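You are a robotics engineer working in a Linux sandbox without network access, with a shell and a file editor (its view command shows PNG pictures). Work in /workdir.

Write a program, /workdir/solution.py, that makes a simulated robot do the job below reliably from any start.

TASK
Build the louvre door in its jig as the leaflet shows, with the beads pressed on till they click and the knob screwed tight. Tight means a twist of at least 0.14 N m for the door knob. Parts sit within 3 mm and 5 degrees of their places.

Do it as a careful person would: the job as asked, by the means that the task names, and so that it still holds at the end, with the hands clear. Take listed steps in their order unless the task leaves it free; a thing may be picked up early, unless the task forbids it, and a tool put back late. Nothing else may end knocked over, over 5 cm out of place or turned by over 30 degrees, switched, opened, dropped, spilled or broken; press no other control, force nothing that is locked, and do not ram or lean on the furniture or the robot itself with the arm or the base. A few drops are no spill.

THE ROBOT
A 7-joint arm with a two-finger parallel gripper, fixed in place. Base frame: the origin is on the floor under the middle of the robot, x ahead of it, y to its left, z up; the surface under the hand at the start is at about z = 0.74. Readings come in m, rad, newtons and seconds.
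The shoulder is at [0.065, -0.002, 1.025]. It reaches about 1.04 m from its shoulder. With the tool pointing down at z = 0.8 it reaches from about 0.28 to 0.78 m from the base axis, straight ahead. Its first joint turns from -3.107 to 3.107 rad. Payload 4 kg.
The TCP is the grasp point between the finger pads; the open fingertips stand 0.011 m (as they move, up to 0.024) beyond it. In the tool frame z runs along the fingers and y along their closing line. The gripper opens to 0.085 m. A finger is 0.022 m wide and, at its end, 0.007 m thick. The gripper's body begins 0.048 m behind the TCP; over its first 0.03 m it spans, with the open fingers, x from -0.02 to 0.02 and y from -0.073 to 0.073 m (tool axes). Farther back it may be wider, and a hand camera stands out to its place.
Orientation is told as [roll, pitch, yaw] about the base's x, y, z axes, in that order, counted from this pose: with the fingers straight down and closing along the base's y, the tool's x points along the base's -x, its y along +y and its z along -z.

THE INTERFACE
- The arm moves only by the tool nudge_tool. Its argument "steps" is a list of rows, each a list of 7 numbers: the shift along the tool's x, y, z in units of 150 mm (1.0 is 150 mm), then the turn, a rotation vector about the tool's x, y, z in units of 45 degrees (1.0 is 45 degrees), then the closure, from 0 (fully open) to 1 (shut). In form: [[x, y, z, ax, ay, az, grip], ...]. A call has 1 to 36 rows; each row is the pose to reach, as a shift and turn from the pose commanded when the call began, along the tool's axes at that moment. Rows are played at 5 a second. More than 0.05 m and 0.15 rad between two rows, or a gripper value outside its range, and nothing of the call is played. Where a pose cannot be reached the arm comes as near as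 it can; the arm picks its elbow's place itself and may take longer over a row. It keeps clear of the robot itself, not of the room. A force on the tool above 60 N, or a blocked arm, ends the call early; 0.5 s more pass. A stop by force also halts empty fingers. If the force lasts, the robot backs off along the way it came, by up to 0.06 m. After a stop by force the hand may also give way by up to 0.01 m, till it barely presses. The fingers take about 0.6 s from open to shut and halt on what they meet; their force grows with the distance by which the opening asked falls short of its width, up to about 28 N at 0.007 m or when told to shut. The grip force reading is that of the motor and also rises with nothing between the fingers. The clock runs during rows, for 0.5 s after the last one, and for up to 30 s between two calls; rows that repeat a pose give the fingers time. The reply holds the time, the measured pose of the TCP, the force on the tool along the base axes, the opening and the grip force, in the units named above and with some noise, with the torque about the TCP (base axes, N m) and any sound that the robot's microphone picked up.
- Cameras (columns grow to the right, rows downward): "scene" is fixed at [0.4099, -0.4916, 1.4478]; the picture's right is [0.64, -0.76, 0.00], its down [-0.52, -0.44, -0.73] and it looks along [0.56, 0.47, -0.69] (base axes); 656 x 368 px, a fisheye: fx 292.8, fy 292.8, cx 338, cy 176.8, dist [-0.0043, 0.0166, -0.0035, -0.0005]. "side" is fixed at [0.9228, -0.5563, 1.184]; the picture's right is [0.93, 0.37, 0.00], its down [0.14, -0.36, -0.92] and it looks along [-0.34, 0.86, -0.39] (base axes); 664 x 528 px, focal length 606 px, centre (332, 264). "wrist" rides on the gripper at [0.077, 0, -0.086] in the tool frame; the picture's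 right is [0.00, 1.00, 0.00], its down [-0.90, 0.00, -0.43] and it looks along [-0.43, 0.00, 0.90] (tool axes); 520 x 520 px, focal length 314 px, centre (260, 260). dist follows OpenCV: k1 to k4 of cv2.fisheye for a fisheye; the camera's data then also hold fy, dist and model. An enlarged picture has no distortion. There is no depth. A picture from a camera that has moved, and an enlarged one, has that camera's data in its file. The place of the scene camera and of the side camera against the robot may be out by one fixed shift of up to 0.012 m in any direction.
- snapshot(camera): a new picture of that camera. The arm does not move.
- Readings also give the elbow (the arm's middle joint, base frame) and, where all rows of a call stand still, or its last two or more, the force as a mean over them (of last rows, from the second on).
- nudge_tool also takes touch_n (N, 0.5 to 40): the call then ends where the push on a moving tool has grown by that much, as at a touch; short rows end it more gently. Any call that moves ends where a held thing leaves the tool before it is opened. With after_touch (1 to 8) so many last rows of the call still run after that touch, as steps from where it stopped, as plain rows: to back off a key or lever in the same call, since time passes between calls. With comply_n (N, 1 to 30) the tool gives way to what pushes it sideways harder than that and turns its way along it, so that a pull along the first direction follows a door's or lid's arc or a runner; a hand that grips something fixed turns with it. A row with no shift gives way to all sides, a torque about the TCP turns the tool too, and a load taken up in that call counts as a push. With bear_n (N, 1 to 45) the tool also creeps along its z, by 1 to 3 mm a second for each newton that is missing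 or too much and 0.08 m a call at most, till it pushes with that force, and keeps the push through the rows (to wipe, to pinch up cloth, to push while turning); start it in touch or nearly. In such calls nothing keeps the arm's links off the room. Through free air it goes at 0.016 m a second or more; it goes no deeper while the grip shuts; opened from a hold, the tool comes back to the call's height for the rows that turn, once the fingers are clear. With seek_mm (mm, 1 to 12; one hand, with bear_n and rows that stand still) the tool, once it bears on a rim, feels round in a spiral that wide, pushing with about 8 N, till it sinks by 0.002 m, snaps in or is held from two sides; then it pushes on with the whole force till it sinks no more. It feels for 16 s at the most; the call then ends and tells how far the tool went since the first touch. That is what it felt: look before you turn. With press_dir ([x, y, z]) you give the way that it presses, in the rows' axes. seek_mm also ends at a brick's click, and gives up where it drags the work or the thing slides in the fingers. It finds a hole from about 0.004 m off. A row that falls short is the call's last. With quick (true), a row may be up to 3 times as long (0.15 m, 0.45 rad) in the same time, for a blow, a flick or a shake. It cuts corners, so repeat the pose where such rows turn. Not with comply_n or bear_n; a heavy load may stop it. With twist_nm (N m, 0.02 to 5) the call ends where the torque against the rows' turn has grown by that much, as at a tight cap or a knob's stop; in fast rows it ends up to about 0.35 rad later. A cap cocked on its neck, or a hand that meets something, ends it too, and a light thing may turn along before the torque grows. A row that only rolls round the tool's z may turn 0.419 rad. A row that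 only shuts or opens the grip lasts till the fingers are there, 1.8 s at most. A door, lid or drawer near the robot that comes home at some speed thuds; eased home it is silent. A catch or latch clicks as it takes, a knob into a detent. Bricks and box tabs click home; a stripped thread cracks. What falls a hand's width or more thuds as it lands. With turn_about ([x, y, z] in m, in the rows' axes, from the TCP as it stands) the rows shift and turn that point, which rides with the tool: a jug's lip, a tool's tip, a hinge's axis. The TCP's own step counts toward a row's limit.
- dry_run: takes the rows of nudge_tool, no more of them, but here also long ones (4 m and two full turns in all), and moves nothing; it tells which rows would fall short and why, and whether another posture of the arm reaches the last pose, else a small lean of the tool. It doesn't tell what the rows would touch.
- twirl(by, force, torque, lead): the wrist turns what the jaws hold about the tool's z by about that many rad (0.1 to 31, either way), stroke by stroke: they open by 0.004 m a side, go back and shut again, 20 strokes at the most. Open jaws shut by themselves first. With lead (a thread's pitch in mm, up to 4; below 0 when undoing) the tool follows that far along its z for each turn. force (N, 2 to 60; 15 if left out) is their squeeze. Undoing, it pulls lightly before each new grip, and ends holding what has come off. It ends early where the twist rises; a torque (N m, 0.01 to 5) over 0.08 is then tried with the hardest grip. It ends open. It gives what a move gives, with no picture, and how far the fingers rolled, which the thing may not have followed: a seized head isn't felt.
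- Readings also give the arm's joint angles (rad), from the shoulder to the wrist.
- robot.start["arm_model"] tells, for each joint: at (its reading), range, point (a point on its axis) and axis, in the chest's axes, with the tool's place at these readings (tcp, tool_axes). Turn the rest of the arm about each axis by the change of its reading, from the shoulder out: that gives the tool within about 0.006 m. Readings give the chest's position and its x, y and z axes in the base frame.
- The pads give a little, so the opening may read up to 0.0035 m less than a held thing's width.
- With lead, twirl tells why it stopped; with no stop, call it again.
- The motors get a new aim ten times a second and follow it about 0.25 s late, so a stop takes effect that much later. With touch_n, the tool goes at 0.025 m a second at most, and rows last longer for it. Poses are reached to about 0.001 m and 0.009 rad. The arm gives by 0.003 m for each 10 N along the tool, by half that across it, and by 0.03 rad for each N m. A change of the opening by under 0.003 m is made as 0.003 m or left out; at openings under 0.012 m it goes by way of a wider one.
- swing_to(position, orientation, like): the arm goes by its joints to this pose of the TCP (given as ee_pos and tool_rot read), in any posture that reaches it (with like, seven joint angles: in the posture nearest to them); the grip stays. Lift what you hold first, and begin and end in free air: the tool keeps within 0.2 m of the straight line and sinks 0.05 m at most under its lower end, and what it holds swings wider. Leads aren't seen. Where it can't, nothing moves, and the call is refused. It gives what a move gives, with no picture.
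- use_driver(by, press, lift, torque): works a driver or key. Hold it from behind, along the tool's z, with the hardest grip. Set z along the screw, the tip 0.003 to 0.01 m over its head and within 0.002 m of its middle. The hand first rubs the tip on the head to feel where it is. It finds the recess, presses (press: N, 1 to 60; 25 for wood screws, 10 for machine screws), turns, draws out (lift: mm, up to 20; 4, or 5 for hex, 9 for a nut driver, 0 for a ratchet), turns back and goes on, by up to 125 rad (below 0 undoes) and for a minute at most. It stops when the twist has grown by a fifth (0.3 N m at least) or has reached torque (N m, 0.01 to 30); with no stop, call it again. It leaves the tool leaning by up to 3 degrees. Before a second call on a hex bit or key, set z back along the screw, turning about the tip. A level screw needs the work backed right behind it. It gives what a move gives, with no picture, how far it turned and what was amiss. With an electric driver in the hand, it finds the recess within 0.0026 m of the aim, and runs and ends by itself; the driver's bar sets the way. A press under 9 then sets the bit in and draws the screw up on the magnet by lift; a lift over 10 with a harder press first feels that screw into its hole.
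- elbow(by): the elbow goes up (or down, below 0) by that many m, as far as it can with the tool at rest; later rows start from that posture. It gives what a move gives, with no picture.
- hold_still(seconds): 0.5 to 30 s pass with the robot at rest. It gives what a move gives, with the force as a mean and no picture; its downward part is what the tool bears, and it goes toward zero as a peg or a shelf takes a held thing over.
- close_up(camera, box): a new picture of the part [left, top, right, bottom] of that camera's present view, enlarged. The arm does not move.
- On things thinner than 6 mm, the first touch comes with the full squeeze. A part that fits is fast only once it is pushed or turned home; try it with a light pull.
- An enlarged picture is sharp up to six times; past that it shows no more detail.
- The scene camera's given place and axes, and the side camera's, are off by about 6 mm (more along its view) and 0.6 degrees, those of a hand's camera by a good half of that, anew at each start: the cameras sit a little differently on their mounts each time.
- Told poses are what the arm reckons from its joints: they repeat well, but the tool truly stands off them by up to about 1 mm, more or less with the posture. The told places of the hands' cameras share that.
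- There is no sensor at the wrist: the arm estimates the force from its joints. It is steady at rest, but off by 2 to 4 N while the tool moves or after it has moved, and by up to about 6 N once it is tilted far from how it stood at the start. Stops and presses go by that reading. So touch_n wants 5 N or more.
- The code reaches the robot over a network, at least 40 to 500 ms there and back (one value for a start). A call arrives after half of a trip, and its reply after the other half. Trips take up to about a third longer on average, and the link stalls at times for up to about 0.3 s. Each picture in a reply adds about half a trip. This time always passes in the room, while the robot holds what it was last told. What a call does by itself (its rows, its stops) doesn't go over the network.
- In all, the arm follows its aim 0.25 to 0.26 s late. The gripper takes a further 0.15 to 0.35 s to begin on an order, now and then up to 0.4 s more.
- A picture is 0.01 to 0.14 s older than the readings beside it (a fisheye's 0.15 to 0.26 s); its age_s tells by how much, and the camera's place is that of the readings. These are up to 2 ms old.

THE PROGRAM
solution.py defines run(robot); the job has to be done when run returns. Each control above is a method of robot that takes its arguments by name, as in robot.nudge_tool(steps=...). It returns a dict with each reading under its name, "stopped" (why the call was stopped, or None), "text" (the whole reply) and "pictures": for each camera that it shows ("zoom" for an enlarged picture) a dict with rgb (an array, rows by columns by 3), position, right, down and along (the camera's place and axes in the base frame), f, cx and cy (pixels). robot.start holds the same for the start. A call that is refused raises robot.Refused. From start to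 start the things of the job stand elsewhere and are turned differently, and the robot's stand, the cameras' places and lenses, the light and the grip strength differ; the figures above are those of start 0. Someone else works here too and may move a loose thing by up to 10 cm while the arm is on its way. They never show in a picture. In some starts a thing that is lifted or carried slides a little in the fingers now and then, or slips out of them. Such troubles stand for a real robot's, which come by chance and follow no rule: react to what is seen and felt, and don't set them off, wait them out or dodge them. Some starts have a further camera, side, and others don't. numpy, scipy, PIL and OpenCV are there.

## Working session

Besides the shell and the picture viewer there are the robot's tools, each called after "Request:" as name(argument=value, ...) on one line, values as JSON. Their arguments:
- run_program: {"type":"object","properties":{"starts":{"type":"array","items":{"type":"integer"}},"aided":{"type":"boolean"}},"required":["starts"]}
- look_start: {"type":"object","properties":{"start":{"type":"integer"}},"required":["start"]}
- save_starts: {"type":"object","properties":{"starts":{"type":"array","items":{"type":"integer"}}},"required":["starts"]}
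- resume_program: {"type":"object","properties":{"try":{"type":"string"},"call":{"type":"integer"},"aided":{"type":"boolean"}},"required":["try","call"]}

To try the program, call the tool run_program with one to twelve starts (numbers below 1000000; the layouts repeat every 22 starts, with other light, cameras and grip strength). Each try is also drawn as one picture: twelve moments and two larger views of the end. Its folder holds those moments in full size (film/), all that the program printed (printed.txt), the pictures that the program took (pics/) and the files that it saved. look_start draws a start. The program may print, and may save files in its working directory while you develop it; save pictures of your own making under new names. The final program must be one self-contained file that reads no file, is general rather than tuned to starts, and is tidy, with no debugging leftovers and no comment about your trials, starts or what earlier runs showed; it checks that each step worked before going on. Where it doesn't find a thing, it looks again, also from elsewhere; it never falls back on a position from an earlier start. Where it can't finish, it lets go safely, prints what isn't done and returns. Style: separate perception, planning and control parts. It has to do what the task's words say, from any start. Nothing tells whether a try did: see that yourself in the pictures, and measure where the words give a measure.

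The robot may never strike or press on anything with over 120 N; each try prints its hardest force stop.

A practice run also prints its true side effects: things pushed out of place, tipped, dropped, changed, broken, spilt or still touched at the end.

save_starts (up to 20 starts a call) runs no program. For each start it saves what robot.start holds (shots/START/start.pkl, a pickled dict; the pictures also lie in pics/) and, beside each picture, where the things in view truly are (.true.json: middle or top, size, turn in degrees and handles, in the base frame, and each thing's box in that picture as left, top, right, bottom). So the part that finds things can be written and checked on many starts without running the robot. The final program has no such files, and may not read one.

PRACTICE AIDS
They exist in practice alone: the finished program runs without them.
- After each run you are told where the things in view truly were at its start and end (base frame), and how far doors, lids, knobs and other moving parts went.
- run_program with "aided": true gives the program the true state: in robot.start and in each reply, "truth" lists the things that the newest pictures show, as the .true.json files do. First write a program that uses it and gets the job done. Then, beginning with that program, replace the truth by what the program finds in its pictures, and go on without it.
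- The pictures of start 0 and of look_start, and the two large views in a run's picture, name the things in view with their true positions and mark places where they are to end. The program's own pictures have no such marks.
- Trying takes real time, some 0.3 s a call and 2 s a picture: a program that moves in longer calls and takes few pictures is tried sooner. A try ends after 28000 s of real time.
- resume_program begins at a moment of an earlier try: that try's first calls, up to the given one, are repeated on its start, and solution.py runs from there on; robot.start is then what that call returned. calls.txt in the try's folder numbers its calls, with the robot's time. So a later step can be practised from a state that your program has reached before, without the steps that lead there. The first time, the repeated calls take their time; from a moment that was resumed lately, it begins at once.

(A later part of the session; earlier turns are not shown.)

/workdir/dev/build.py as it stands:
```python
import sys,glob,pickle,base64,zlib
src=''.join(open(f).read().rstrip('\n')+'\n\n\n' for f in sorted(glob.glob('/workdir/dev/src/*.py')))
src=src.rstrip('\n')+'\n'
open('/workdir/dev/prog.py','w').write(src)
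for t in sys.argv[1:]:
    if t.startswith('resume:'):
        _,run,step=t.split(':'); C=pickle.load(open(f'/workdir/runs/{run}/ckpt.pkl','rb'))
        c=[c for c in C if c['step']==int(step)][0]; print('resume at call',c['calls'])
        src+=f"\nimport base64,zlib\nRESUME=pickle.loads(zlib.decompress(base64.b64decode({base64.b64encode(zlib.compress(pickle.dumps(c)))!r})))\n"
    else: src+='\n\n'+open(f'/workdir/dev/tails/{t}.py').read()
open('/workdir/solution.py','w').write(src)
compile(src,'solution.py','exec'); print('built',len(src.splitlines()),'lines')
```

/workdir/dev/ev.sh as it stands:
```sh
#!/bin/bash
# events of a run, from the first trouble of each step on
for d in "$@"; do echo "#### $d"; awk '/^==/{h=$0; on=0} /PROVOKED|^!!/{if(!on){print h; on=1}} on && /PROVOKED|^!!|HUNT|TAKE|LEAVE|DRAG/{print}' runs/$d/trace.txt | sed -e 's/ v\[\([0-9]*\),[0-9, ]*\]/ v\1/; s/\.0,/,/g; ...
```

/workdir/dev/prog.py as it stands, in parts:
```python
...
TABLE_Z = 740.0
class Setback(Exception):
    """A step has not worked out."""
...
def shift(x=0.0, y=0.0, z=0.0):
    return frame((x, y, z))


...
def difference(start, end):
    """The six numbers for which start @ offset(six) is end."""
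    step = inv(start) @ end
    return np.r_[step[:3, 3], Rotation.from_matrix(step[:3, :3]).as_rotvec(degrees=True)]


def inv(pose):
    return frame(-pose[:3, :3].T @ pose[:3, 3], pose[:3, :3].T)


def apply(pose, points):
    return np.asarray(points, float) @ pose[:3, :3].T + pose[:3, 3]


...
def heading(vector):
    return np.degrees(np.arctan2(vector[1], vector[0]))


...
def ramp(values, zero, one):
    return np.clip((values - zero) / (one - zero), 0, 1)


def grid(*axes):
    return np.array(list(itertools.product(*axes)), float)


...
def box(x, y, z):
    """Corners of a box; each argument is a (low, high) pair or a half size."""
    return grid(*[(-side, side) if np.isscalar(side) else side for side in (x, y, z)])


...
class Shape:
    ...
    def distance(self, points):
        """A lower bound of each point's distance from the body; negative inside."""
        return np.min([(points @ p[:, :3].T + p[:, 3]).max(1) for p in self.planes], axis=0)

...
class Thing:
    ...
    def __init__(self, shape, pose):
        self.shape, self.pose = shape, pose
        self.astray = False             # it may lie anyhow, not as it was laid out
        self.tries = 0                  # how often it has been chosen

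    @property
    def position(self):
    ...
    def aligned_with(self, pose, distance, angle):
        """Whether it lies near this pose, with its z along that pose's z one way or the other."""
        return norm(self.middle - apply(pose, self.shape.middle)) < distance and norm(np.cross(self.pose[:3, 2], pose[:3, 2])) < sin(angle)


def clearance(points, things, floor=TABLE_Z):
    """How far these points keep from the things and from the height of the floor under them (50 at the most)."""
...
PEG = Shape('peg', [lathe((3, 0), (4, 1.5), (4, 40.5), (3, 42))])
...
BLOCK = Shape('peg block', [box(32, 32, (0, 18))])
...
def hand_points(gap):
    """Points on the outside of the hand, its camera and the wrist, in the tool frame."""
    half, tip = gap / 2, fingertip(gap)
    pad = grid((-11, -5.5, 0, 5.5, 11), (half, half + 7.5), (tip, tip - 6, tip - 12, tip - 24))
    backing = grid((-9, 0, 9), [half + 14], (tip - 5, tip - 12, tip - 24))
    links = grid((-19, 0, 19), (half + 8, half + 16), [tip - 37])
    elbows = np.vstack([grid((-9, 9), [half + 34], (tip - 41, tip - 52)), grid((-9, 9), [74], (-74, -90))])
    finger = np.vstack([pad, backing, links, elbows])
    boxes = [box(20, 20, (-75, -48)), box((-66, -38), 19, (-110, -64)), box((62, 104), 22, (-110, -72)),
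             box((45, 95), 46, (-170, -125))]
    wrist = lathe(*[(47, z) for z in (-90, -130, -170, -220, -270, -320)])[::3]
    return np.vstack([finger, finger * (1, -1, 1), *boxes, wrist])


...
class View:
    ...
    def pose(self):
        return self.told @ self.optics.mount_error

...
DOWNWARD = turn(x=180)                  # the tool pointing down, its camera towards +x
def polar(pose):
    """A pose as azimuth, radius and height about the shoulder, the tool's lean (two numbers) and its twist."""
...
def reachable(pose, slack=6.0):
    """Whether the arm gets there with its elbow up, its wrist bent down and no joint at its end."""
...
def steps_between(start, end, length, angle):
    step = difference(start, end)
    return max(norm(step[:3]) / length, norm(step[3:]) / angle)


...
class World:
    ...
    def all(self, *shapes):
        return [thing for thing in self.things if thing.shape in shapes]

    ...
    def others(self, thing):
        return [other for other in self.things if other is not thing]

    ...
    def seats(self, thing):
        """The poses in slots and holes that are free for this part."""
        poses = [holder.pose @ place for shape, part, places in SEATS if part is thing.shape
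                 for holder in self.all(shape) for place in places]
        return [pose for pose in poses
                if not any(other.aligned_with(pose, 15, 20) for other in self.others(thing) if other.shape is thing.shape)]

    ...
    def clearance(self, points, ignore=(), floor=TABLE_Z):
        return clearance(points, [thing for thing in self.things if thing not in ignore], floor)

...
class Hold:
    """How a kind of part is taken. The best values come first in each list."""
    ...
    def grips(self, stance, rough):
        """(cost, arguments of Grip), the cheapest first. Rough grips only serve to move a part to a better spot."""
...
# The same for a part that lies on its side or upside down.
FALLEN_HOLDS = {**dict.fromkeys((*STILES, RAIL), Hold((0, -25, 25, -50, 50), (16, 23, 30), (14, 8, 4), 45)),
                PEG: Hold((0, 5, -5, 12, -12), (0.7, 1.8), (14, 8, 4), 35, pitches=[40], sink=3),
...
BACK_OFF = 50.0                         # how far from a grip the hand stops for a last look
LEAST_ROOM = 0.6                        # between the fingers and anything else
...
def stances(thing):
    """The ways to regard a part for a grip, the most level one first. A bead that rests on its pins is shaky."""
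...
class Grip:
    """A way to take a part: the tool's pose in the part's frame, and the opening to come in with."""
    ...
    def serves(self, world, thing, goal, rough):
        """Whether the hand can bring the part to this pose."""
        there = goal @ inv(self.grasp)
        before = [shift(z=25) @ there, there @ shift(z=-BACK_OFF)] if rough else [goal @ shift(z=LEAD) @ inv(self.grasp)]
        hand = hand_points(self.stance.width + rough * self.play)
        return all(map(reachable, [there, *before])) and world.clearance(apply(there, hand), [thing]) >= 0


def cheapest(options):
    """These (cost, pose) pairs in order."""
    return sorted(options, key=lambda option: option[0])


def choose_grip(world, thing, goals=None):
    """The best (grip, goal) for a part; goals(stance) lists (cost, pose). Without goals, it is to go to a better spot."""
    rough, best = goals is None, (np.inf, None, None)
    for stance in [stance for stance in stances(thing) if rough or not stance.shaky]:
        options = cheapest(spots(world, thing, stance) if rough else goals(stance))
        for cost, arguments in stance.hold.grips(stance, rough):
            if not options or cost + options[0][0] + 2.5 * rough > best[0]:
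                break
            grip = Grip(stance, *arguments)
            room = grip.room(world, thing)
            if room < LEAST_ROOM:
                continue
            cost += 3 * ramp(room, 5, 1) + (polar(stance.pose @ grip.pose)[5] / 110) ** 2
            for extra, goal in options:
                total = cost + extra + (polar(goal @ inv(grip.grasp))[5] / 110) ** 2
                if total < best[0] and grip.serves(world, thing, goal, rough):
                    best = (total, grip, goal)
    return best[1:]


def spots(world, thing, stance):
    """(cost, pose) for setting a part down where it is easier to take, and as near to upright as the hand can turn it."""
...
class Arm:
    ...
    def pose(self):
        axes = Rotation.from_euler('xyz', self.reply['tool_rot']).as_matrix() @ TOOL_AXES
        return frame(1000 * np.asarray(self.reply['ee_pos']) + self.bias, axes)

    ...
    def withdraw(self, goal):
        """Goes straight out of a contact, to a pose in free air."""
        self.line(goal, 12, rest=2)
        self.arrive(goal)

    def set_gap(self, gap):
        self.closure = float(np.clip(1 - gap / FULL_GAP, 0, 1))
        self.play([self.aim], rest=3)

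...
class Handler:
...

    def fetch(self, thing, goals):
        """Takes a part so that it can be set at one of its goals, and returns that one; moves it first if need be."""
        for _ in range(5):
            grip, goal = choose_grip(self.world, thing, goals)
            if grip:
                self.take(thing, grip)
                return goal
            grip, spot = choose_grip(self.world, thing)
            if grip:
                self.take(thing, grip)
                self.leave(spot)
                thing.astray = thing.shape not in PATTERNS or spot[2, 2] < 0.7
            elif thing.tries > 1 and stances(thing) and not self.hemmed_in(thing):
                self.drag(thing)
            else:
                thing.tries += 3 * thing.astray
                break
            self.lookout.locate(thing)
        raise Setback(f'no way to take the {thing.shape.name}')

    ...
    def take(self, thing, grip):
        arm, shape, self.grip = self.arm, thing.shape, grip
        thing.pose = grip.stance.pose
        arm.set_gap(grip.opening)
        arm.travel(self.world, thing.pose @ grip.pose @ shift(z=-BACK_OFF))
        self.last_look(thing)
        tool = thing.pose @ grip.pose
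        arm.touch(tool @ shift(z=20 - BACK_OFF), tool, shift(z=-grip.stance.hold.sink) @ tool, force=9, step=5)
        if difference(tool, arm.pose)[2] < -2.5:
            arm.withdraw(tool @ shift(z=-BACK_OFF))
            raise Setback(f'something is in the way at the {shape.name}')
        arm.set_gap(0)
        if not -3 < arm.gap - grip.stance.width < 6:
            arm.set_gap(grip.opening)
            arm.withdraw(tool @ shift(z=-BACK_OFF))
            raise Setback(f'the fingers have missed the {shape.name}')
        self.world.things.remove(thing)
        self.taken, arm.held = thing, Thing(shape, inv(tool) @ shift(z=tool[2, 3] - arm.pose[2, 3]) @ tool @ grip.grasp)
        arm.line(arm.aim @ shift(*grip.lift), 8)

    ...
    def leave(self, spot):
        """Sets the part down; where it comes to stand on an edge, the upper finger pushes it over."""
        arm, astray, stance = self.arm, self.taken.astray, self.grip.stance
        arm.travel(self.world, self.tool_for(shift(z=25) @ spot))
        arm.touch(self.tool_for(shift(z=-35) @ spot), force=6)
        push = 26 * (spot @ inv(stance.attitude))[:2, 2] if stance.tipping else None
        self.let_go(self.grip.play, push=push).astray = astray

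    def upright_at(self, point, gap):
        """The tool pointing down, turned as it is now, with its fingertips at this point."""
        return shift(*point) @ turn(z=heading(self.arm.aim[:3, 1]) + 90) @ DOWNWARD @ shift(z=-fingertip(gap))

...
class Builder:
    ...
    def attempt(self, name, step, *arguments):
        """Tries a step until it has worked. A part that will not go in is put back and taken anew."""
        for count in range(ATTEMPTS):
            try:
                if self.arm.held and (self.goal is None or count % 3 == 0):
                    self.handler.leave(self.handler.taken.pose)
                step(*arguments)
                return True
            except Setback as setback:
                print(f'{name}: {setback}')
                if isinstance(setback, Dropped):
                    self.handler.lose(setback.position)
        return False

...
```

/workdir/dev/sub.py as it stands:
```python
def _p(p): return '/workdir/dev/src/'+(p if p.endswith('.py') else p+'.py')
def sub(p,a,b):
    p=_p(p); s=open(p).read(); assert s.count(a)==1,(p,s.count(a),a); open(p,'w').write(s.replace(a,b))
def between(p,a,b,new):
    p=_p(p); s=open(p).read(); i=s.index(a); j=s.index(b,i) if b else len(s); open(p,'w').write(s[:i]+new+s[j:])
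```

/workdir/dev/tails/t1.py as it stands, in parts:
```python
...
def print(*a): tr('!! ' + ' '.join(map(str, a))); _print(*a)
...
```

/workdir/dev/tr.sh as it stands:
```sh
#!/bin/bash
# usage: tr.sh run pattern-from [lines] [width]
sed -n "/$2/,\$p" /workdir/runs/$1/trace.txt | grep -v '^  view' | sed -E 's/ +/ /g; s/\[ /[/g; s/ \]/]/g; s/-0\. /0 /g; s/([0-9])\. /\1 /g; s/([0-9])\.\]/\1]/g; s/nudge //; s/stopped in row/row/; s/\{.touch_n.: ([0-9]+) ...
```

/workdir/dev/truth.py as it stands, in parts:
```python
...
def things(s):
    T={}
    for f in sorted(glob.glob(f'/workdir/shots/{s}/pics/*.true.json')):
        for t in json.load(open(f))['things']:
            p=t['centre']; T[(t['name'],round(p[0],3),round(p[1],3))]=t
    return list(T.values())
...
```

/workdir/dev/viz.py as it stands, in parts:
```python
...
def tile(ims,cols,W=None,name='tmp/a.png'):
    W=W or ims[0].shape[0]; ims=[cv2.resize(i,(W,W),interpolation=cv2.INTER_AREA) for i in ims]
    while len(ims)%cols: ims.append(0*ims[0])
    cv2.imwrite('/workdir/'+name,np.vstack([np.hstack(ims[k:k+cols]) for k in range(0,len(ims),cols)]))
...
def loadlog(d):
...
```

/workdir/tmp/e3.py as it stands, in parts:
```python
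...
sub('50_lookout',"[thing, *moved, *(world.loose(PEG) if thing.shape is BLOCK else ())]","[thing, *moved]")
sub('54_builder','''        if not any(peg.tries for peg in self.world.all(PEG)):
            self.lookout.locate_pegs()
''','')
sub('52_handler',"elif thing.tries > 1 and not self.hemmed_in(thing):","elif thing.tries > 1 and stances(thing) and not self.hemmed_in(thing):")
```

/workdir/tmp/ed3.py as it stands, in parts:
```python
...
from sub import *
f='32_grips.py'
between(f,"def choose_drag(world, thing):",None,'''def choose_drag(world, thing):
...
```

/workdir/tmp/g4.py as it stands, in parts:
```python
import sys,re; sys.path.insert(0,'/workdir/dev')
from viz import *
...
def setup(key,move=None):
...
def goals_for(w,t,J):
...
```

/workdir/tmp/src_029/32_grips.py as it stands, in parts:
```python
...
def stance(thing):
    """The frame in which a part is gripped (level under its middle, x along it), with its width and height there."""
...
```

```bash
cd /workdir && sed -n '495,520p' runs/034_start153/trace.txt | grep -v '^  view' | sed -E 's/ +/ /g' | cut -c1-190; echo; dev/tr.sh 034_start157 'HUNT0' 12 190; echo; dev/tr.sh 034_start155 'TAKE slat at=\[ 210' 75 170 | grep -v likely
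```

```text
 #376 nudge n=9 F=[-1.2 0.5 0.8] gap=0.0 | err=[-0. 0.1 -0.1 -0.3 0.1 -0. ]
 #378 nudge n=19 F=[-0.8 -0.8 0.1] gap=0.0 | err=[ 0.3 0.4 0.7 0.1 -0. 0.1]
 likely v[95, 96, 97, 98] 0.57@[-310. 180. -11.] 0.38@[-314. 192. -11.] 0.37@[-299. 141. -12.] 0.36@[-327. 238. -13.]
 #380 nudge n=21 F=[-0.5 0.2 0.4] gap=0.0 
 #381 nudge n=11 F=[-0. -1.4 0.4] gap=0.0 | err=[ 0.4 -0.2 -0.6 0. -0. 0. ]
 #383 nudge n=18 F=[-2.2 1.1 -0.5] gap=0.0 | err=[-0.1 -0.3 -0.1 0.2 -0.1 0.1]
 #385 nudge n=19 F=[-1.3 0.1 0.6] gap=0.0 | err=[-0. 0.4 -0.1 0. -0.2 -0. ]
 #387 nudge n=10 F=[-0.7 -0.3 -0.2] gap=0.0 | err=[ 0.4 -0.6 -0.4 -0. -0.1 0.1]
 likely v[99, 100, 101, 102] 0.52@[-309. 177. -9.] 0.36@[-313. 192. -11.] 0.34@[-297. 139. -13.] 0.34@[-326. 240. -13.]
 HUNT4 slat v[99, 100, 101, 102] m=1.37 sc=0.41 at=[-309.9 179.5 -9.4] up=[-0. 1. 0.04] yaw=-74
 TAKE slat at=[-309.9 179.5 -9.4] up=[-0. 1. 0.04] yaw=-74 (0.0, 1.8, 14.0, 180.0, -10.0, 0.0, -12.0) w=30.0
 #389 nudge n=4 F=[-0.8 -0.6 -0.4] gap=44.5 | err=[ 0.2 -0.4 -0.5 -0. 0.1 0.1]
 #390 nudge n=14 F=[-1.8 -0.6 0.3] gap=44.5 | err=[-0. 0.1 -0.1 -0.1 0.2 0.1]
 fit83 slat v[103] d=[ 0.01 0.25 0.27 -0.01 0.02 -0.02] sup=0.97/0.00 n=104
 #392 nudge n=12 {'touch_n': 9} F=[-2.5 0.2 2.9] gap=44.5 | err=[ 0.5 -0.3 -0.7 -0.2 0.2 0.1]
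 #393 nudge n=4 F=[-3.2 -1.9 7.6] gap=0.0 stopped in row 1: the force on the tool passed its limit at 60 N (the readings are from after the stop); the commanded pose is now the measured one 
 #394 nudge n=4 F=[-1.3 0.4 0.5] gap=44.5 stops so far: 1, the hardest at 60 N | err=[0.5 0.3 0.2 0.3 0.2 0.1]
 #395 nudge n=6 F=[-1.4 0.4 0.5] gap=44.5 stops so far: 1, the hardest at 60 N | err=[-0.2 0.2 0.4 0.2 0.1 -0.1]
!! slat 3: the fingers have missed the slat

 HUNT0 peg v[51, 52, 53, 54] m=1.32 sc=0.42 at=[-466.2 103.1 -7.8] up=[1 0 0] yaw=179
 TAKE peg at=[-466.2 103.1 -7.8] up=[1 0 0] yaw=179 (12.0, 0.7, 14.0, 180.0, 40.0, 0.0, 0.0) w=8.0
 #190 n=4 F=[0.7 0.3 -0.2] gap=22.1 | err=[0.5 0.3 -0.3 -0.1 0.1 0.1]
 #191 n=14 F=[2.2 -1.6 -0.1] gap=22.1 | err=[0.2 -0.3 0.1 0 0.2 -0]
 fit70 peg v[55, 56] d=[-0.04 -0.02 0.87 -0.25 0 -0] sup=0.93/0.00 n=43
 #194 n=12 T9 F=[1.7 -0.9 -2.4] gap=22.1 row 10: TOUCH' | err=[-5.3 -2.7 -15 0.6 0.3 -0.7]
 #195 n=6 F=[3.7 1.2 -4.5] gap=22.1 | err=[-3.2 -2.6 -0.5 0.5 0.3 -0.6]
 #196 n=3 F=[4 0.2 -3.4] gap=22.1 | err=[0 0 -0.4 -0.2 0.2 -0.1]
!! peg 3: something is in the way at the peg
 #197 n=4 F=[3.9 0.3 -3.3] gap=31.9 | err=[0 0.1 -0.3 -0.1 0.1 -0]
 #198 n=6 F=[2.9 1.6 -3.9] gap=31.9 | err=[0.4 0.2 0.2 -0.2 0.1 -0.1]
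 #199 n=4 F=[2.9 1.6 -3.9] gap=0.0 | err=[0.4 0.2 0.2 -0.2 0.1 -0.1]

 TAKE slat at=[210.1 -130.6 -9.2] up=[0 1 -0.01] yaw=89 (-40.0, 1.8, 14.0, 0.0, 0.0, 0.0, 0.0) w=30.0
 #446 n=4 F=[1.1 0.1 0.1] gap=44.5 | err=[0 0 0.2 0.1 -0.1 -0.1]
 #447 n=23 F=[0.9 -0.3 -0.3] gap=44.5 | err=[0 0.3 -0.4 -0.2 -0.1 -0.1]
 fit81 slat v[133] d=[0.08 -0.27 0.26 0 -0.11 0.01] sup=0.80/0.00 n=86
 #449 n=13 T9 F=[1.4 0.2 3.1] gap=44.5 | err=[0.2 -0.4 -0.9 -0.3 0 -0.2]
 #450 n=4 F=[1.3 1 6.6] gap=30.1 | err=[0.2 -0.3 -2.6 0.1 -0.1 -0.2]
 #451 n=6 F=[1.8 -0.2 0.7] gap=30.1 | err=[0 0.1 -0.2 0.3 0.1 -0.1] part=[195.6 -130.2 28.4]
 #452 n=10 F=[1.5 -0.2 -0.6] gap=30.1 | err=[-0.3 -0.3 -0.4 0.1 0.3 -0.1] part=[96.2 -0.3 51.6]
 #453 n=12 T8 F=[1.9 0.6 0] gap=30.1 row 10: TOUCH' | err=[-0.5 0.3 -11.6 0.1 0.2 -0.1] part=[96.8 -0.5 32.7]
 #454 n=2 F=[1.3 -0.2 0.6] gap=30.1 | err=[0.2 -0.1 0.5 0.1 0.3 -0.1] part=[96.4 0.2 47.6]
 #455 n=11 F=[0.4 0.5 -1.4] gap=30.1 | err=[-0.2 -0.4 -0.3 -0.1 -0.2 0] part=[129.4 -16.2 45.4]
 fit82 slat v[134] d=[-1.02 -0.01 0.72 -0.01 -0.38 -0] sup=0.63/0.00 n=109
 #457 n=28 T14 F=[1.2 -0.6 0.5] gap=30.4 | err=[0.7 0.8 -0.7 -0.1 0.2 0.3] part=[111.1 2.2 28.1]
 #458 n=4 T10 F=[1.6 -2.4 8.8] gap=30.4 | err=[0.7 4.1 -1.1 -0.5 0.1 1.2] part=[108.6 1.1 25.9]
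 #459 n=4 F=[0.8 -0.5 0.5] gap=34.0 | err=[0.4 3.9 -1.3 -0.5 0.2 1.6]
 #460 n=7 F=[-0.5 1.2 -0.6] gap=34.0 | err=[-0.1 0.3 0.4 0.1 0.2 0.2]
 #461 n=4 F=[-0.4 0.9 -1.7] gap=0.0 | err=[0.1 -0.1 -0.3 -0.2 -0.1 -0.2]
 #462 n=15 F=[2.9 -0.5 1] gap=0.0 | err=[0 0.2 -0.1 -0.1 -0.2 -0.1]
 #463 n=11 T10 F=[2.8 -1.2 2.1] gap=0.0 row 10: TOUCH' | err=[0.6 6.7 -15.4 -0.4 0 0.1]
 #464 n=5 F=[2.7 -0.8 1] gap=0.0 | err=[0.2 -0.4 0.8 0.1 -0.1 0.2]
 push short 16.82
!! slat 2: the slat does not go home
 #465 n=4 F=[3.1 -0.5 0.8] gap=10.1 | err=[0.2 -0.3 0.4 0 -0.1 0.2]
 #466 n=5 F=[1.9 -0.5 -1] gap=10.1 | err=[0.1 0.1 0.4 0 -0.1 0.2]
 #467 n=4 F=[2 -0.5 -0.9] gap=0.0 | err=[0.1 0.1 0.3 0 -0.1 0.2]
 #468 n=11 F=[1.5 0.6 -0] gap=0.0 | err=[0 0.4 -0.1 0 -0.1 0.1]
 #470 n=18 F=[2.4 0.1 -0.1] gap=0.0 | err=[-0.2 -0.1 0.3 0 0 -0]
 #472 n=9 F=[2.1 -0.4 1.1] gap=0.0 | err=[-0.7 -0.3 -0.2 0.1 0 0.1]
 #474 n=19 F=[1.8 -0.5 1.7] gap=0.0 | err=[0.2 -0.1 0.3 -0.1 0.1 0]
 #476 n=21 F=[0.6 0.4 -0.8] gap=0.0 
 #477 n=11 F=[1.8 0.1 -0.2] gap=0.0 | err=[0.4 -0.1 -0.1 0.2 0 0]
 #479 n=18 F=[1.4 -0.9 0.3] gap=0.0 | err=[-0.3 -0.1 -0.2 0.2 0.1 -0.1]
 #481 n=19 F=[1.8 -1.1 2] gap=0.0 | err=[0 0.1 0.4 0 -0.3 -0.1]
 #483 n=21 F=[1.9 -0.7 2.4] gap=0.0 
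 #484 n=11 F=[2.4 -1 1.3] gap=0.0 | err=[0.4 -0.1 -0.4 0.1 0 -0.1]
 HUNT13 slat v[139, 140, 141, 142] m=1.29 sc=0.33 at=[110.7 0.8 28.7] up=[0.17 0.72 0.67] yaw=82
 TAKE slat at=[110.7 0.8 28.7] up=[0.17 0.72 0.67] yaw=82 (20.0, 0.7, 14.0, 0.0, 0.0, 0.0, 0.0) w=30.0
 #486 n=4 F=[2.6 -1.1 1.3] gap=44.8 | err=[0.2 0 -0.2 0.1 0 -0.1]
 #487 n=21 F=[0.9 1.2 -0.2] gap=44.8 
 #488 n=5 F=[0.3 0.2 -0.6] gap=44.8 | err=[0.5 -0.4 0.7 -0.2 -0.1 0]
 fit83 slat v[143] d=[-0.99 0.43 0.02 0 -0.3 0] sup=0.92/0.00 n=81
 #490 n=12 T9 F=[0.8 1.6 -0.2] gap=44.8 | err=[-0.2 0.2 -0.4 0.2 0.2 0.1]
 #491 n=4 F=[-0.2 -0.2 1.9] gap=30.1 | err=[0 2.4 -0.4 -0.2 0.1 0.1]
 #492 n=6 F=[-1.3 -9.2 -1] gap=30.4 | err=[-1.4 4.4 4.8 -0.3 0.2 -1] part=[78.6 -0.5 45.1]
 #493 n=12 F=[3.2 -0.8 2.4] gap=5.9 | err=[1.4 -0.1 -1.8 -0.2 0.2 -0.4] part=[96.8 1.4 52.7]
 #494 n=3 F=[5.1 -1.4 5.2] gap=5.9 | err=[1.6 0.6 -1.1 0 0 0.1] part=[97.2 1.6 52.1]
 #495 n=3 F=[6.4 -1.9 6.3] gap=5.9 | err=[1.5 0.4 -1.1 -0.1 0.2 -0] part=[97.1 1.6 52]
 #496 n=3 F=[8.4 -2.4 7.5] gap=5.9 | err=[1.5 0.3 -1 -0.2 0.4 -0.1] part=[97.1 1.6 51.8]
 #497 n=11 T8 F=[2.9 -0.8 1] gap=5.9 row 8: TOUCH' | err=[3.3 0.1 -19 -0.1 0.4 -0.4] part=[96.9 3.4 39.8]
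 #498 n=2 F=[2.2 -0.7 0.7] gap=5.9 | err=[3.2 -0.6 0 -0.1 0.5 -0.2] part=[96.2 3.3 48]
 #499 n=11 F=[0.5 0 -0.6] gap=5.9 | err=[3.3 -0.5 -0.2 -0.2 0.5 0.1] part=[129.4 -12.5 45.3]
 #500 n=3 F=[1.1 0.4 -0.4] gap=5.9 | err=[-0.2 0.3 0.3 0.3 0.3 -0.1] part=[130.2 -16.1 45.5]
 fit84 slat v[144] d=[-0.72 0 0.22 -0.01 -0.24 -0] sup=0.18/0.00 n=42
!! slat 2: the slat does not sit as it should in the fingers
 LEAVE at=[110.3 -0.2 28.9] up=[0.17 0.72 0.67] yaw=82
!! slat 2: the place to go to is taken
 #502 n=11 F=[1 -0.5 0.4] gap=5.9 | err=[-0.2 0.3 -0.2 0 0.2 0.2] part=[97 -0.1 51.1]
 #503 n=12 T8 F=[0 -0.2 1.8] gap=5.9 row 8: TOUCH' | err=[-1.3 1.6 -15.5 -0.1 0.1 0.2] part=[98.2 -1.4 36.5]
 #504 n=2 F=[1.5 0.5 0.5] gap=5.9 | err=[-0.4 0.3 0.3 0 0.1 0.2] part=[97 -0.3 47.7]
 #505 n=11 F=[0.7 0.2 0.1] gap=5.9 | err=[0.2 -0.2 0.6 0 0.2 0.3] part=[130 -15.7 44.9]
 fit85 slat v[145] d=[-1.99 0 0.05 0 0.1 0] sup=0.15/0.00 n=47
!! slat 2: the slat does not sit as it should in the fingers
== 21 clearing off
 LEAVE at=[110.3 -0.2 28.9] up=[0.17 0.72 0.67] yaw=82
!! clearing off: the place to go to is taken
 #507 n=36 {'touch_n': 7.0} F=[-0.4 0.4 -1] gap=5.9 row 9: TOUCH' | err=[1.2 93.1 -92.6 0 0.1 0.5] part=[130.1 -15.5 26.6]
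 #508 n=4 F=[0.2 0.6 -1.8] gap=18.0 | err=[-0.2 0.2 0 0.1 0 -0.3]
 #509 n=7 F=[0.1 1.5 -0.1] gap=18.0 | err=[-0.1 0 0.3 0.1 0 -0.3]
 #510 n=4 F=[-0.2 1.4 -0.2] gap=42.8 | err=[-0.2 -0.1 0.5 0.1 0 -0.2]
 #511 n=12 F=[0.3 0.3 0.8] gap=42.8 | err=[0.1 0.7 -0.2 0.1 -0.1 0.1]
!! Not done: slat 2, slat 3, slat 4, slat 5, slat 6, slat 7, slat 8, slat 9, far bead, near bead, knob, tightening the knob
```

```bash
cd /workdir && cat tmp/g4.py; python3 - <<'EOF'
import sys; sys.path.insert(0,'/workdir/dev')
from viz import *
ims=[]
for run,ids in (('034_start157',(51,55)),('034_start155',(137,138,139,143)),):
    V,X=loadlog(run)
    for j in ids:
        im=V[j].rgb[...,::-1].copy(); cv2.putText(im,f'{run[-3:]} v{j}',(5,20),0,.6,(0,255,255),2); ims.append(im)
tile(ims,3,520)
EOF
```

```text
import sys,re; sys.path.insert(0,'/workdir/dev')
from viz import *
import prog
from multiprocessing import Pool
_gi=Grip.__init__
def gi(s,a,*args): _gi(s,a,*args); s.args=tuple(map(float,args))
Grip.__init__=gi
def setup(key,move=None):
    run,k=key.split('.'); run=run if '_' in run else '029_start'+run
    L,X=pickle.load(open(f'/workdir/runs/{run}/log.pkl','rb')); del L
    h=X['hunts'][int(k)]; w=World(); w.table=X['table']; J=X['J']
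    c=pickle.load(open(f'/workdir/runs/{run}/ckpt.pkl','rb'))[0]['clutter']; w.clutter=c if isinstance(c,cKDTree) else cKDTree(c)
    for n,p in h['known']:
        t=w.add(SHAPES[n],p); l=apply(inv(J),t.middle)
        if abs(l[0])<170 and abs(l[1])<110 and n not in('jig','fences'): w.fitted[len(w.fitted)]=t
    t=w.add(SHAPES[h['name']],h['pose']); t.astray=True
    return w,t,J
def goals_for(w,t,J):
    if t.shape is SLAT:
        n=sum(o.shape is SLAT for o in w.fitted.values()); free={k:J@s for k,s in enumerate(SLOTS) if k>=n}
        def goals(stance):
            slot, ways = (min(free), ((19.5, 0), (8, 0))) if stance.upright else (max(free), ((12, 0), (8, 0), (7, 8)))
            return [goal for rank, (depth, flatter) in enumerate(ways) for goal in both_ways(free[slot] @ turn(x=flatter) @ shift(z=-depth), 3 * rank)]
        return goals
    if t.shape is PEG: return all_round(J@shift(147,88,3))
    if t.shape is KNOB: return all_round(J@shift(0,-101,36))
def plan(w,t,J):
    t0=time.time(); g,goal=choose_grip(w,t,goals_for(w,t,J)); how='direct'
    if not g: g,goal=choose_grip(w,t); how='rough'
    s=f"at={apply(inv(J),t.middle).round()} up={t.pose[2,:3].round(2)} "
    if g: return s+f"{how} {g.args} w={g.stance.width:.0f} -> {apply(inv(J)@goal,t.shape.middle).round()} up={goal[2,:3].round(2)} t={time.time()-t0:.0f}",None
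    t1=time.time()
    try: a,b=choose_drag(w,t); return s+f"t={t1-t0:.0f} drag {difference(J,a).round()} -> {difference(J,b)[:3].round()} t={time.time()-t1:.0f}",b@inv(a)
    except Setback as e: return s+f"t={t1-t0:.0f} {e}",None
def one(key):
    w,t,J=setup(key); out=[]
    for _ in range(3):
        s,way=plan(w,t,J); out.append(f'{key} {t.shape.name} {s}')
        if way is None: break
        t.pose=shift(*0.7*way[:3,3])@t.pose
    return '\n'.join(out)
if __name__=='__main__':
    with Pool(2) as p:
        for s in p.imap(one,sys.argv[1:]): print(s,flush=True)
```

View /workdir/tmp/a.png

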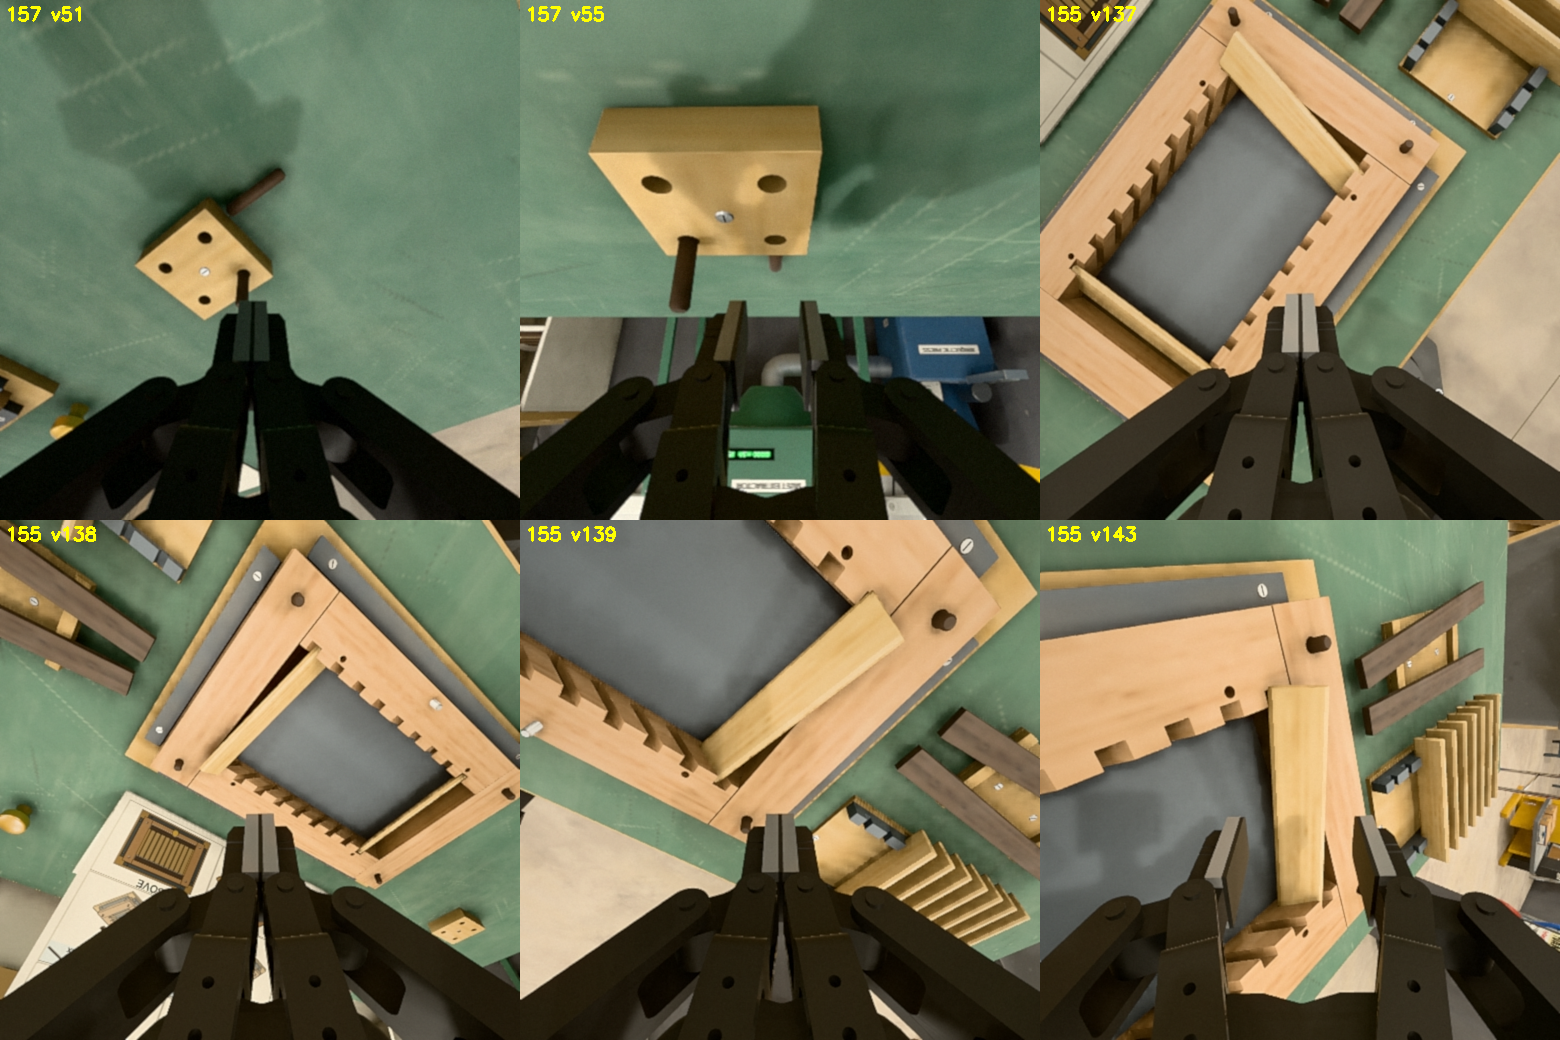

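```bash
cd /workdir && sed -n '517p' runs/034_start153/trace.txt | cut -c230-; dev/ev.sh 034_start153 | sed -n '/slat 3/,/slat 4/p' | head -12; cat > tmp/g5.py <<'EOF'
import sys; sys.path.insert(0,'/workdir/tmp')
from g4 import *
w,t,J=setup('034_start157.0'); g,goal=choose_grip(w,t,goals_for(w,t,J))
if not g: g,goal=choose_grip(w,t)
print(g.args); tool=g.stance.pose@g.pose@shift(z=-15)
for o in w.others(t):
    if o.shape in (PEG,BLOCK):
        p=apply(inv(tool)@o.pose,np.vstack(o.shape.pieces)); 
        if abs(p).max()<250: print(o.shape.name, (p[[-1,-15]] if o.shape is PEG else p[1::2]).round())
print('table z in tool', (tool[2,3]-TABLE_Z), tool[2,:3])
w,t,J=setup('034_start149.2'); print(polar(shift(*t.middle)@DOWNWARD)[:2], heading(t.pose[:3,0]))
for st in stances(t):
    n=collections.Counter()
    for cost,a in st.hold.grips(st,True):
        g=Grip(st,*a); tool=st.pose@g.pose
        r=(reachable(tool),reachable(tool@shift(*g.lift),2),reachable(tool@shift(z=-BACK_OFF)))
        if all(r):
            room=g.room(w,t); n['room' if room>=LEAST_ROOM else 'noroom']+=1
            if n['room']+n['noroom']<6: print(a,round(room,1),round(w.clearance(apply(tool,hand_points(g.opening)),[t]),1),round(t.shape.distance(apply(g.pose,hand_points(g.opening))).min(),1))
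        else: n[r]+=1
    print(st.width,st.height,n,len(spots(w,t,st)))
EOF
python3 tmp/g5.py
```

```text
 | err=[ 3.5  1.7 -7.4 -0.1 -0.1 -0.2]
== 10 slat 3
 PROVOKED slat at [147. 0. 48.]
!! slat 3: the slat SLIP
 HUNT2 slat v82 m=1.29 sc=0.33 at=[177.8 -14.7 24. ] up=[0. -0.01 1. ] yaw=-91
 TAKE slat at=[177.8 -14.7 24. ] up=[0. -0.01 1. ] yaw=-91 (0, 21, 9, 180, 0, -8, 0) w=6.0
 LEAVE at=[-326.5 190.8 3.1] up=[0. 0. 1.] yaw=-74
 HUNT3 slat v91 m=1.33 sc=0.41 at=[-313.7 194.2 -9.5] up=[-0. 1. 0.05] yaw=-74
 DRAG slat [-314. 194. 18.] -> [-308. 175. 18.]
 HUNT4 slat v99 m=1.37 sc=0.41 at=[-309.9 179.5 -9.4] up=[-0. 1. 0.04] yaw=-74
 TAKE slat at=[-309.9 179.5 -9.4] up=[-0. 1. 0.04] yaw=-74 (0, 1.8, 14, 180, -10, 0, -12) w=30.0
!! slat 3: the fingers have missed the slat
 HUNT5 slat v108 m=1.26 sc=0.39 at=[-322.2 179. -9. ] up=[-0. -1. -0.06] yaw=103
(12.0, 0.7, 14.0, 180.0, 40.0, 0.0, 0.0)
peg block [[ 70.  14. -33.]
 [ 21.  15.   8.]
 [ 69. -50. -33.]
 [ 20. -49.   9.]]
peg [[ 12. -38. -24.]
 [ 12. -32. -23.]]
table z in tool 37.802877146947594 [-0.64  0.   -0.76]
[ 16.9  915.73] 130.66065012506192
(0, 16, 14, 0, 50, -8, 24) 0 -2.0 -0.7
(0, 16, 14, 180, -50, -8, 24) -0.7 15.7 -0.7
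(0, 16, 8, 0, 50, -8, 24) 0 -2.0 -3.0
(0, 16, 8, 180, -50, -8, 24) -3.0 15.4 -3.0
(-25, 16, 14, 0, 50, -8, 24) 0 -2.0 -0.7
42.0 30.000000000000007 Counter({(False, False, False): 8712, (False, False, np.True_): 114, 'noroom': 78, (False, np.True_, np.False_): 48, (False, np.True_, np.True_): 36, (np.True_, np.True_, np.False_): 12}) 80
```

```bash
cd /workdir && cat > tmp/e4.py <<'EOF'
import sys; sys.path.insert(0,'dev')
from sub import *
sub('10_kit','''    links = grid((-19, 0, 19), (half + 8, half + 16), [tip - 37])
    elbows = np.vstack([grid((-9, 9), [half + 34], (tip - 41, tip - 52)), grid((-9, 9), [74], (-74, -90))])
''','''    links = grid((-19, -10, 0, 10, 19), (half + 8, half + 16), [tip - 37])
    elbows = np.vstack([grid((-9, 0, 9), half + np.array([22, 28, 34]), [tip - 41]), grid((-9, 9), [half + 34], [tip - 52]),
                        grid((-9, 9), [74], (-74, -90))])
''')
sub('10_kit','''    boxes = [box(20, 20, (-75, -48)), box((-66, -38), 19, (-110, -64)), box((62, 104), 22, (-110, -72)),
             box((45, 95), 46, (-170, -125))]
''','''    boxes = [box(20, 20, (-75, -48)), box((-66, -38), 19, (-110, -64)), box((62, 104), 22, (-110, -72)),
             grid((83, 104), (-14, -7, 0, 7, 14), [-72]), box((45, 95), 46, (-170, -125))]
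''')
sub('00_head','''        self.tries = 0                  # how often it has been chosen
''','''        self.tries = 0                  # how often it has been chosen
        self.failed_grips = []          # poses of the tool at which it could not be taken
''')
sub('32_grips','''            room = grip.room(world, thing)
            if room < LEAST_ROOM:
                continue
            cost += 3 * ramp(room, 5, 1) + (polar(stance.pose @ grip.pose)[5] / 110) ** 2
''','''            tool, room = stance.pose @ grip.pose, grip.room(world, thing)
            failures = sum(steps_between(tool, other, 25, 28) < 1 for other in thing.failed_grips)
            if room < LEAST_ROOM or failures > 1:
                continue
            cost += 3 * ramp(room, 5, 1) + 4 * failures + (polar(tool)[5] / 110) ** 2
''')
sub('32_grips',"Hold((0, -25, 25, -50, 50), (16, 23, 30), (14, 8, 4), 45)","Hold((0, -25, 25, -50, 50), (16, 23, 30, 6), (14, 8, 4, 30), 45)")
between('52_handler',"        if difference(tool, arm.pose)[2] < -2.5:","        self.world.things.remove(thing)",'''        arrived = difference(tool, arm.pose)[2] > -2.5
        if arrived:
            arm.set_gap(0)
        if not (arrived and self.gap_fits()):
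            thing.failed_grips.append(tool)
            arm.set_gap(grip.opening)
            arm.withdraw(tool @ shift(z=-BACK_OFF))
            raise Setback(f'the fingers have missed the {shape.name}' if arrived else f'something is in the way at the {shape.name}')
''')
sub('52_handler','''    def fetch(self, thing, goals):
''','''    def gap_fits(self):
        """Whether the fingers stand as far apart as they should round the part."""
        return -3 < self.arm.gap - self.grip.stance.width < 6

    def fetch(self, thing, goals):
''')
sub('52_handler','''    def upright_at(self, point, gap):
''','''    def put_back(self):
        """Sets the part down where it lay, or on a free spot if it had only strayed there."""
        world, thing = self.world, self.taken
        strayed = thing.astray and not any(thing.aligned_with(seat, 15, 10) for seat in world.seats(thing))
        free = cheapest(spots(world, thing, self.grip.stance)) if strayed else []
        self.leave(next((spot for _, spot in free if self.grip.serves(world, thing, spot, rough=True)), thing.pose))

    def upright_at(self, point, gap):
''')
sub('54_builder','''                if self.arm.held and (self.goal is None or count % 3 == 0):
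                    self.handler.leave(self.handler.taken.pose)
''','''                if self.arm.held and (self.goal is None or count % 3 == 0 or not self.handler.gap_fits()):
                    self.handler.put_back()
''')
EOF
python3 tmp/e4.py && python3 dev/build.py log trace t1 && time python3 tmp/g4.py 034_start157.0 034_start149.2 034_start153.4 034_start155.13; for r in 147 148 152 154 156; do dev/ev.sh 034_start$r | grep '^!!\|^###' | grep -v 'SLIP\|built' ; done
```

```text
built 2254 lines
034_start157.0 peg at=[-466.  103.   -8.] up=[ 1. -0.  0.] rough (12.0, 0.7, 14.0, 180.0, 40.0, 0.0, 0.0) w=8 -> [-328.  191.    9.] up=[0. 0. 1.] t=9
034_start149.2 rail at=[323. 264.   3.] up=[ 0. -0. -1.] direct (0.0, 16.0, 30.0, 180.0, -50.0, -8.0, 24.0) w=42 -> [-328.   63.   14.] up=[ 0.   -0.74 -0.67] t=36
034_start153.4 slat at=[-310.  180.   -9.] up=[-0.    1.    0.04] rough (0.0, 1.8, 14.0, 180.0, -10.0, 0.0, -12.0) w=30 -> [-508.  106.   -9.] up=[ 0.  1. -0.] t=3
034_start155.13 slat at=[111.   1.  29.] up=[0.17 0.72 0.67] direct (20.0, 0.7, 14.0, 0.0, 0.0, 0.0, 0.0) w=30 -> [116.   0.  32.] up=[0.   0.71 0.71] t=0
#### 034_start147
!! peg 3: the peg is no longer where it was
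!! slat 1: the fingers have missed the slat
#### 034_start148
!! left rail: the rail is no longer where it was
!! knob: the fingers have missed the knob
!! knob: the fingers have missed the knob
#### 034_start152
!! slat 5: no way to take the slat
!! knob: the knob is no longer where it was
#### 034_start154
!! slat 4: the slat is not to be seen on the table
#### 034_start156
!! slat 2: no way to take the slat
real	0m37.042s
user	0m48.156s
sys	0m0.305s
```

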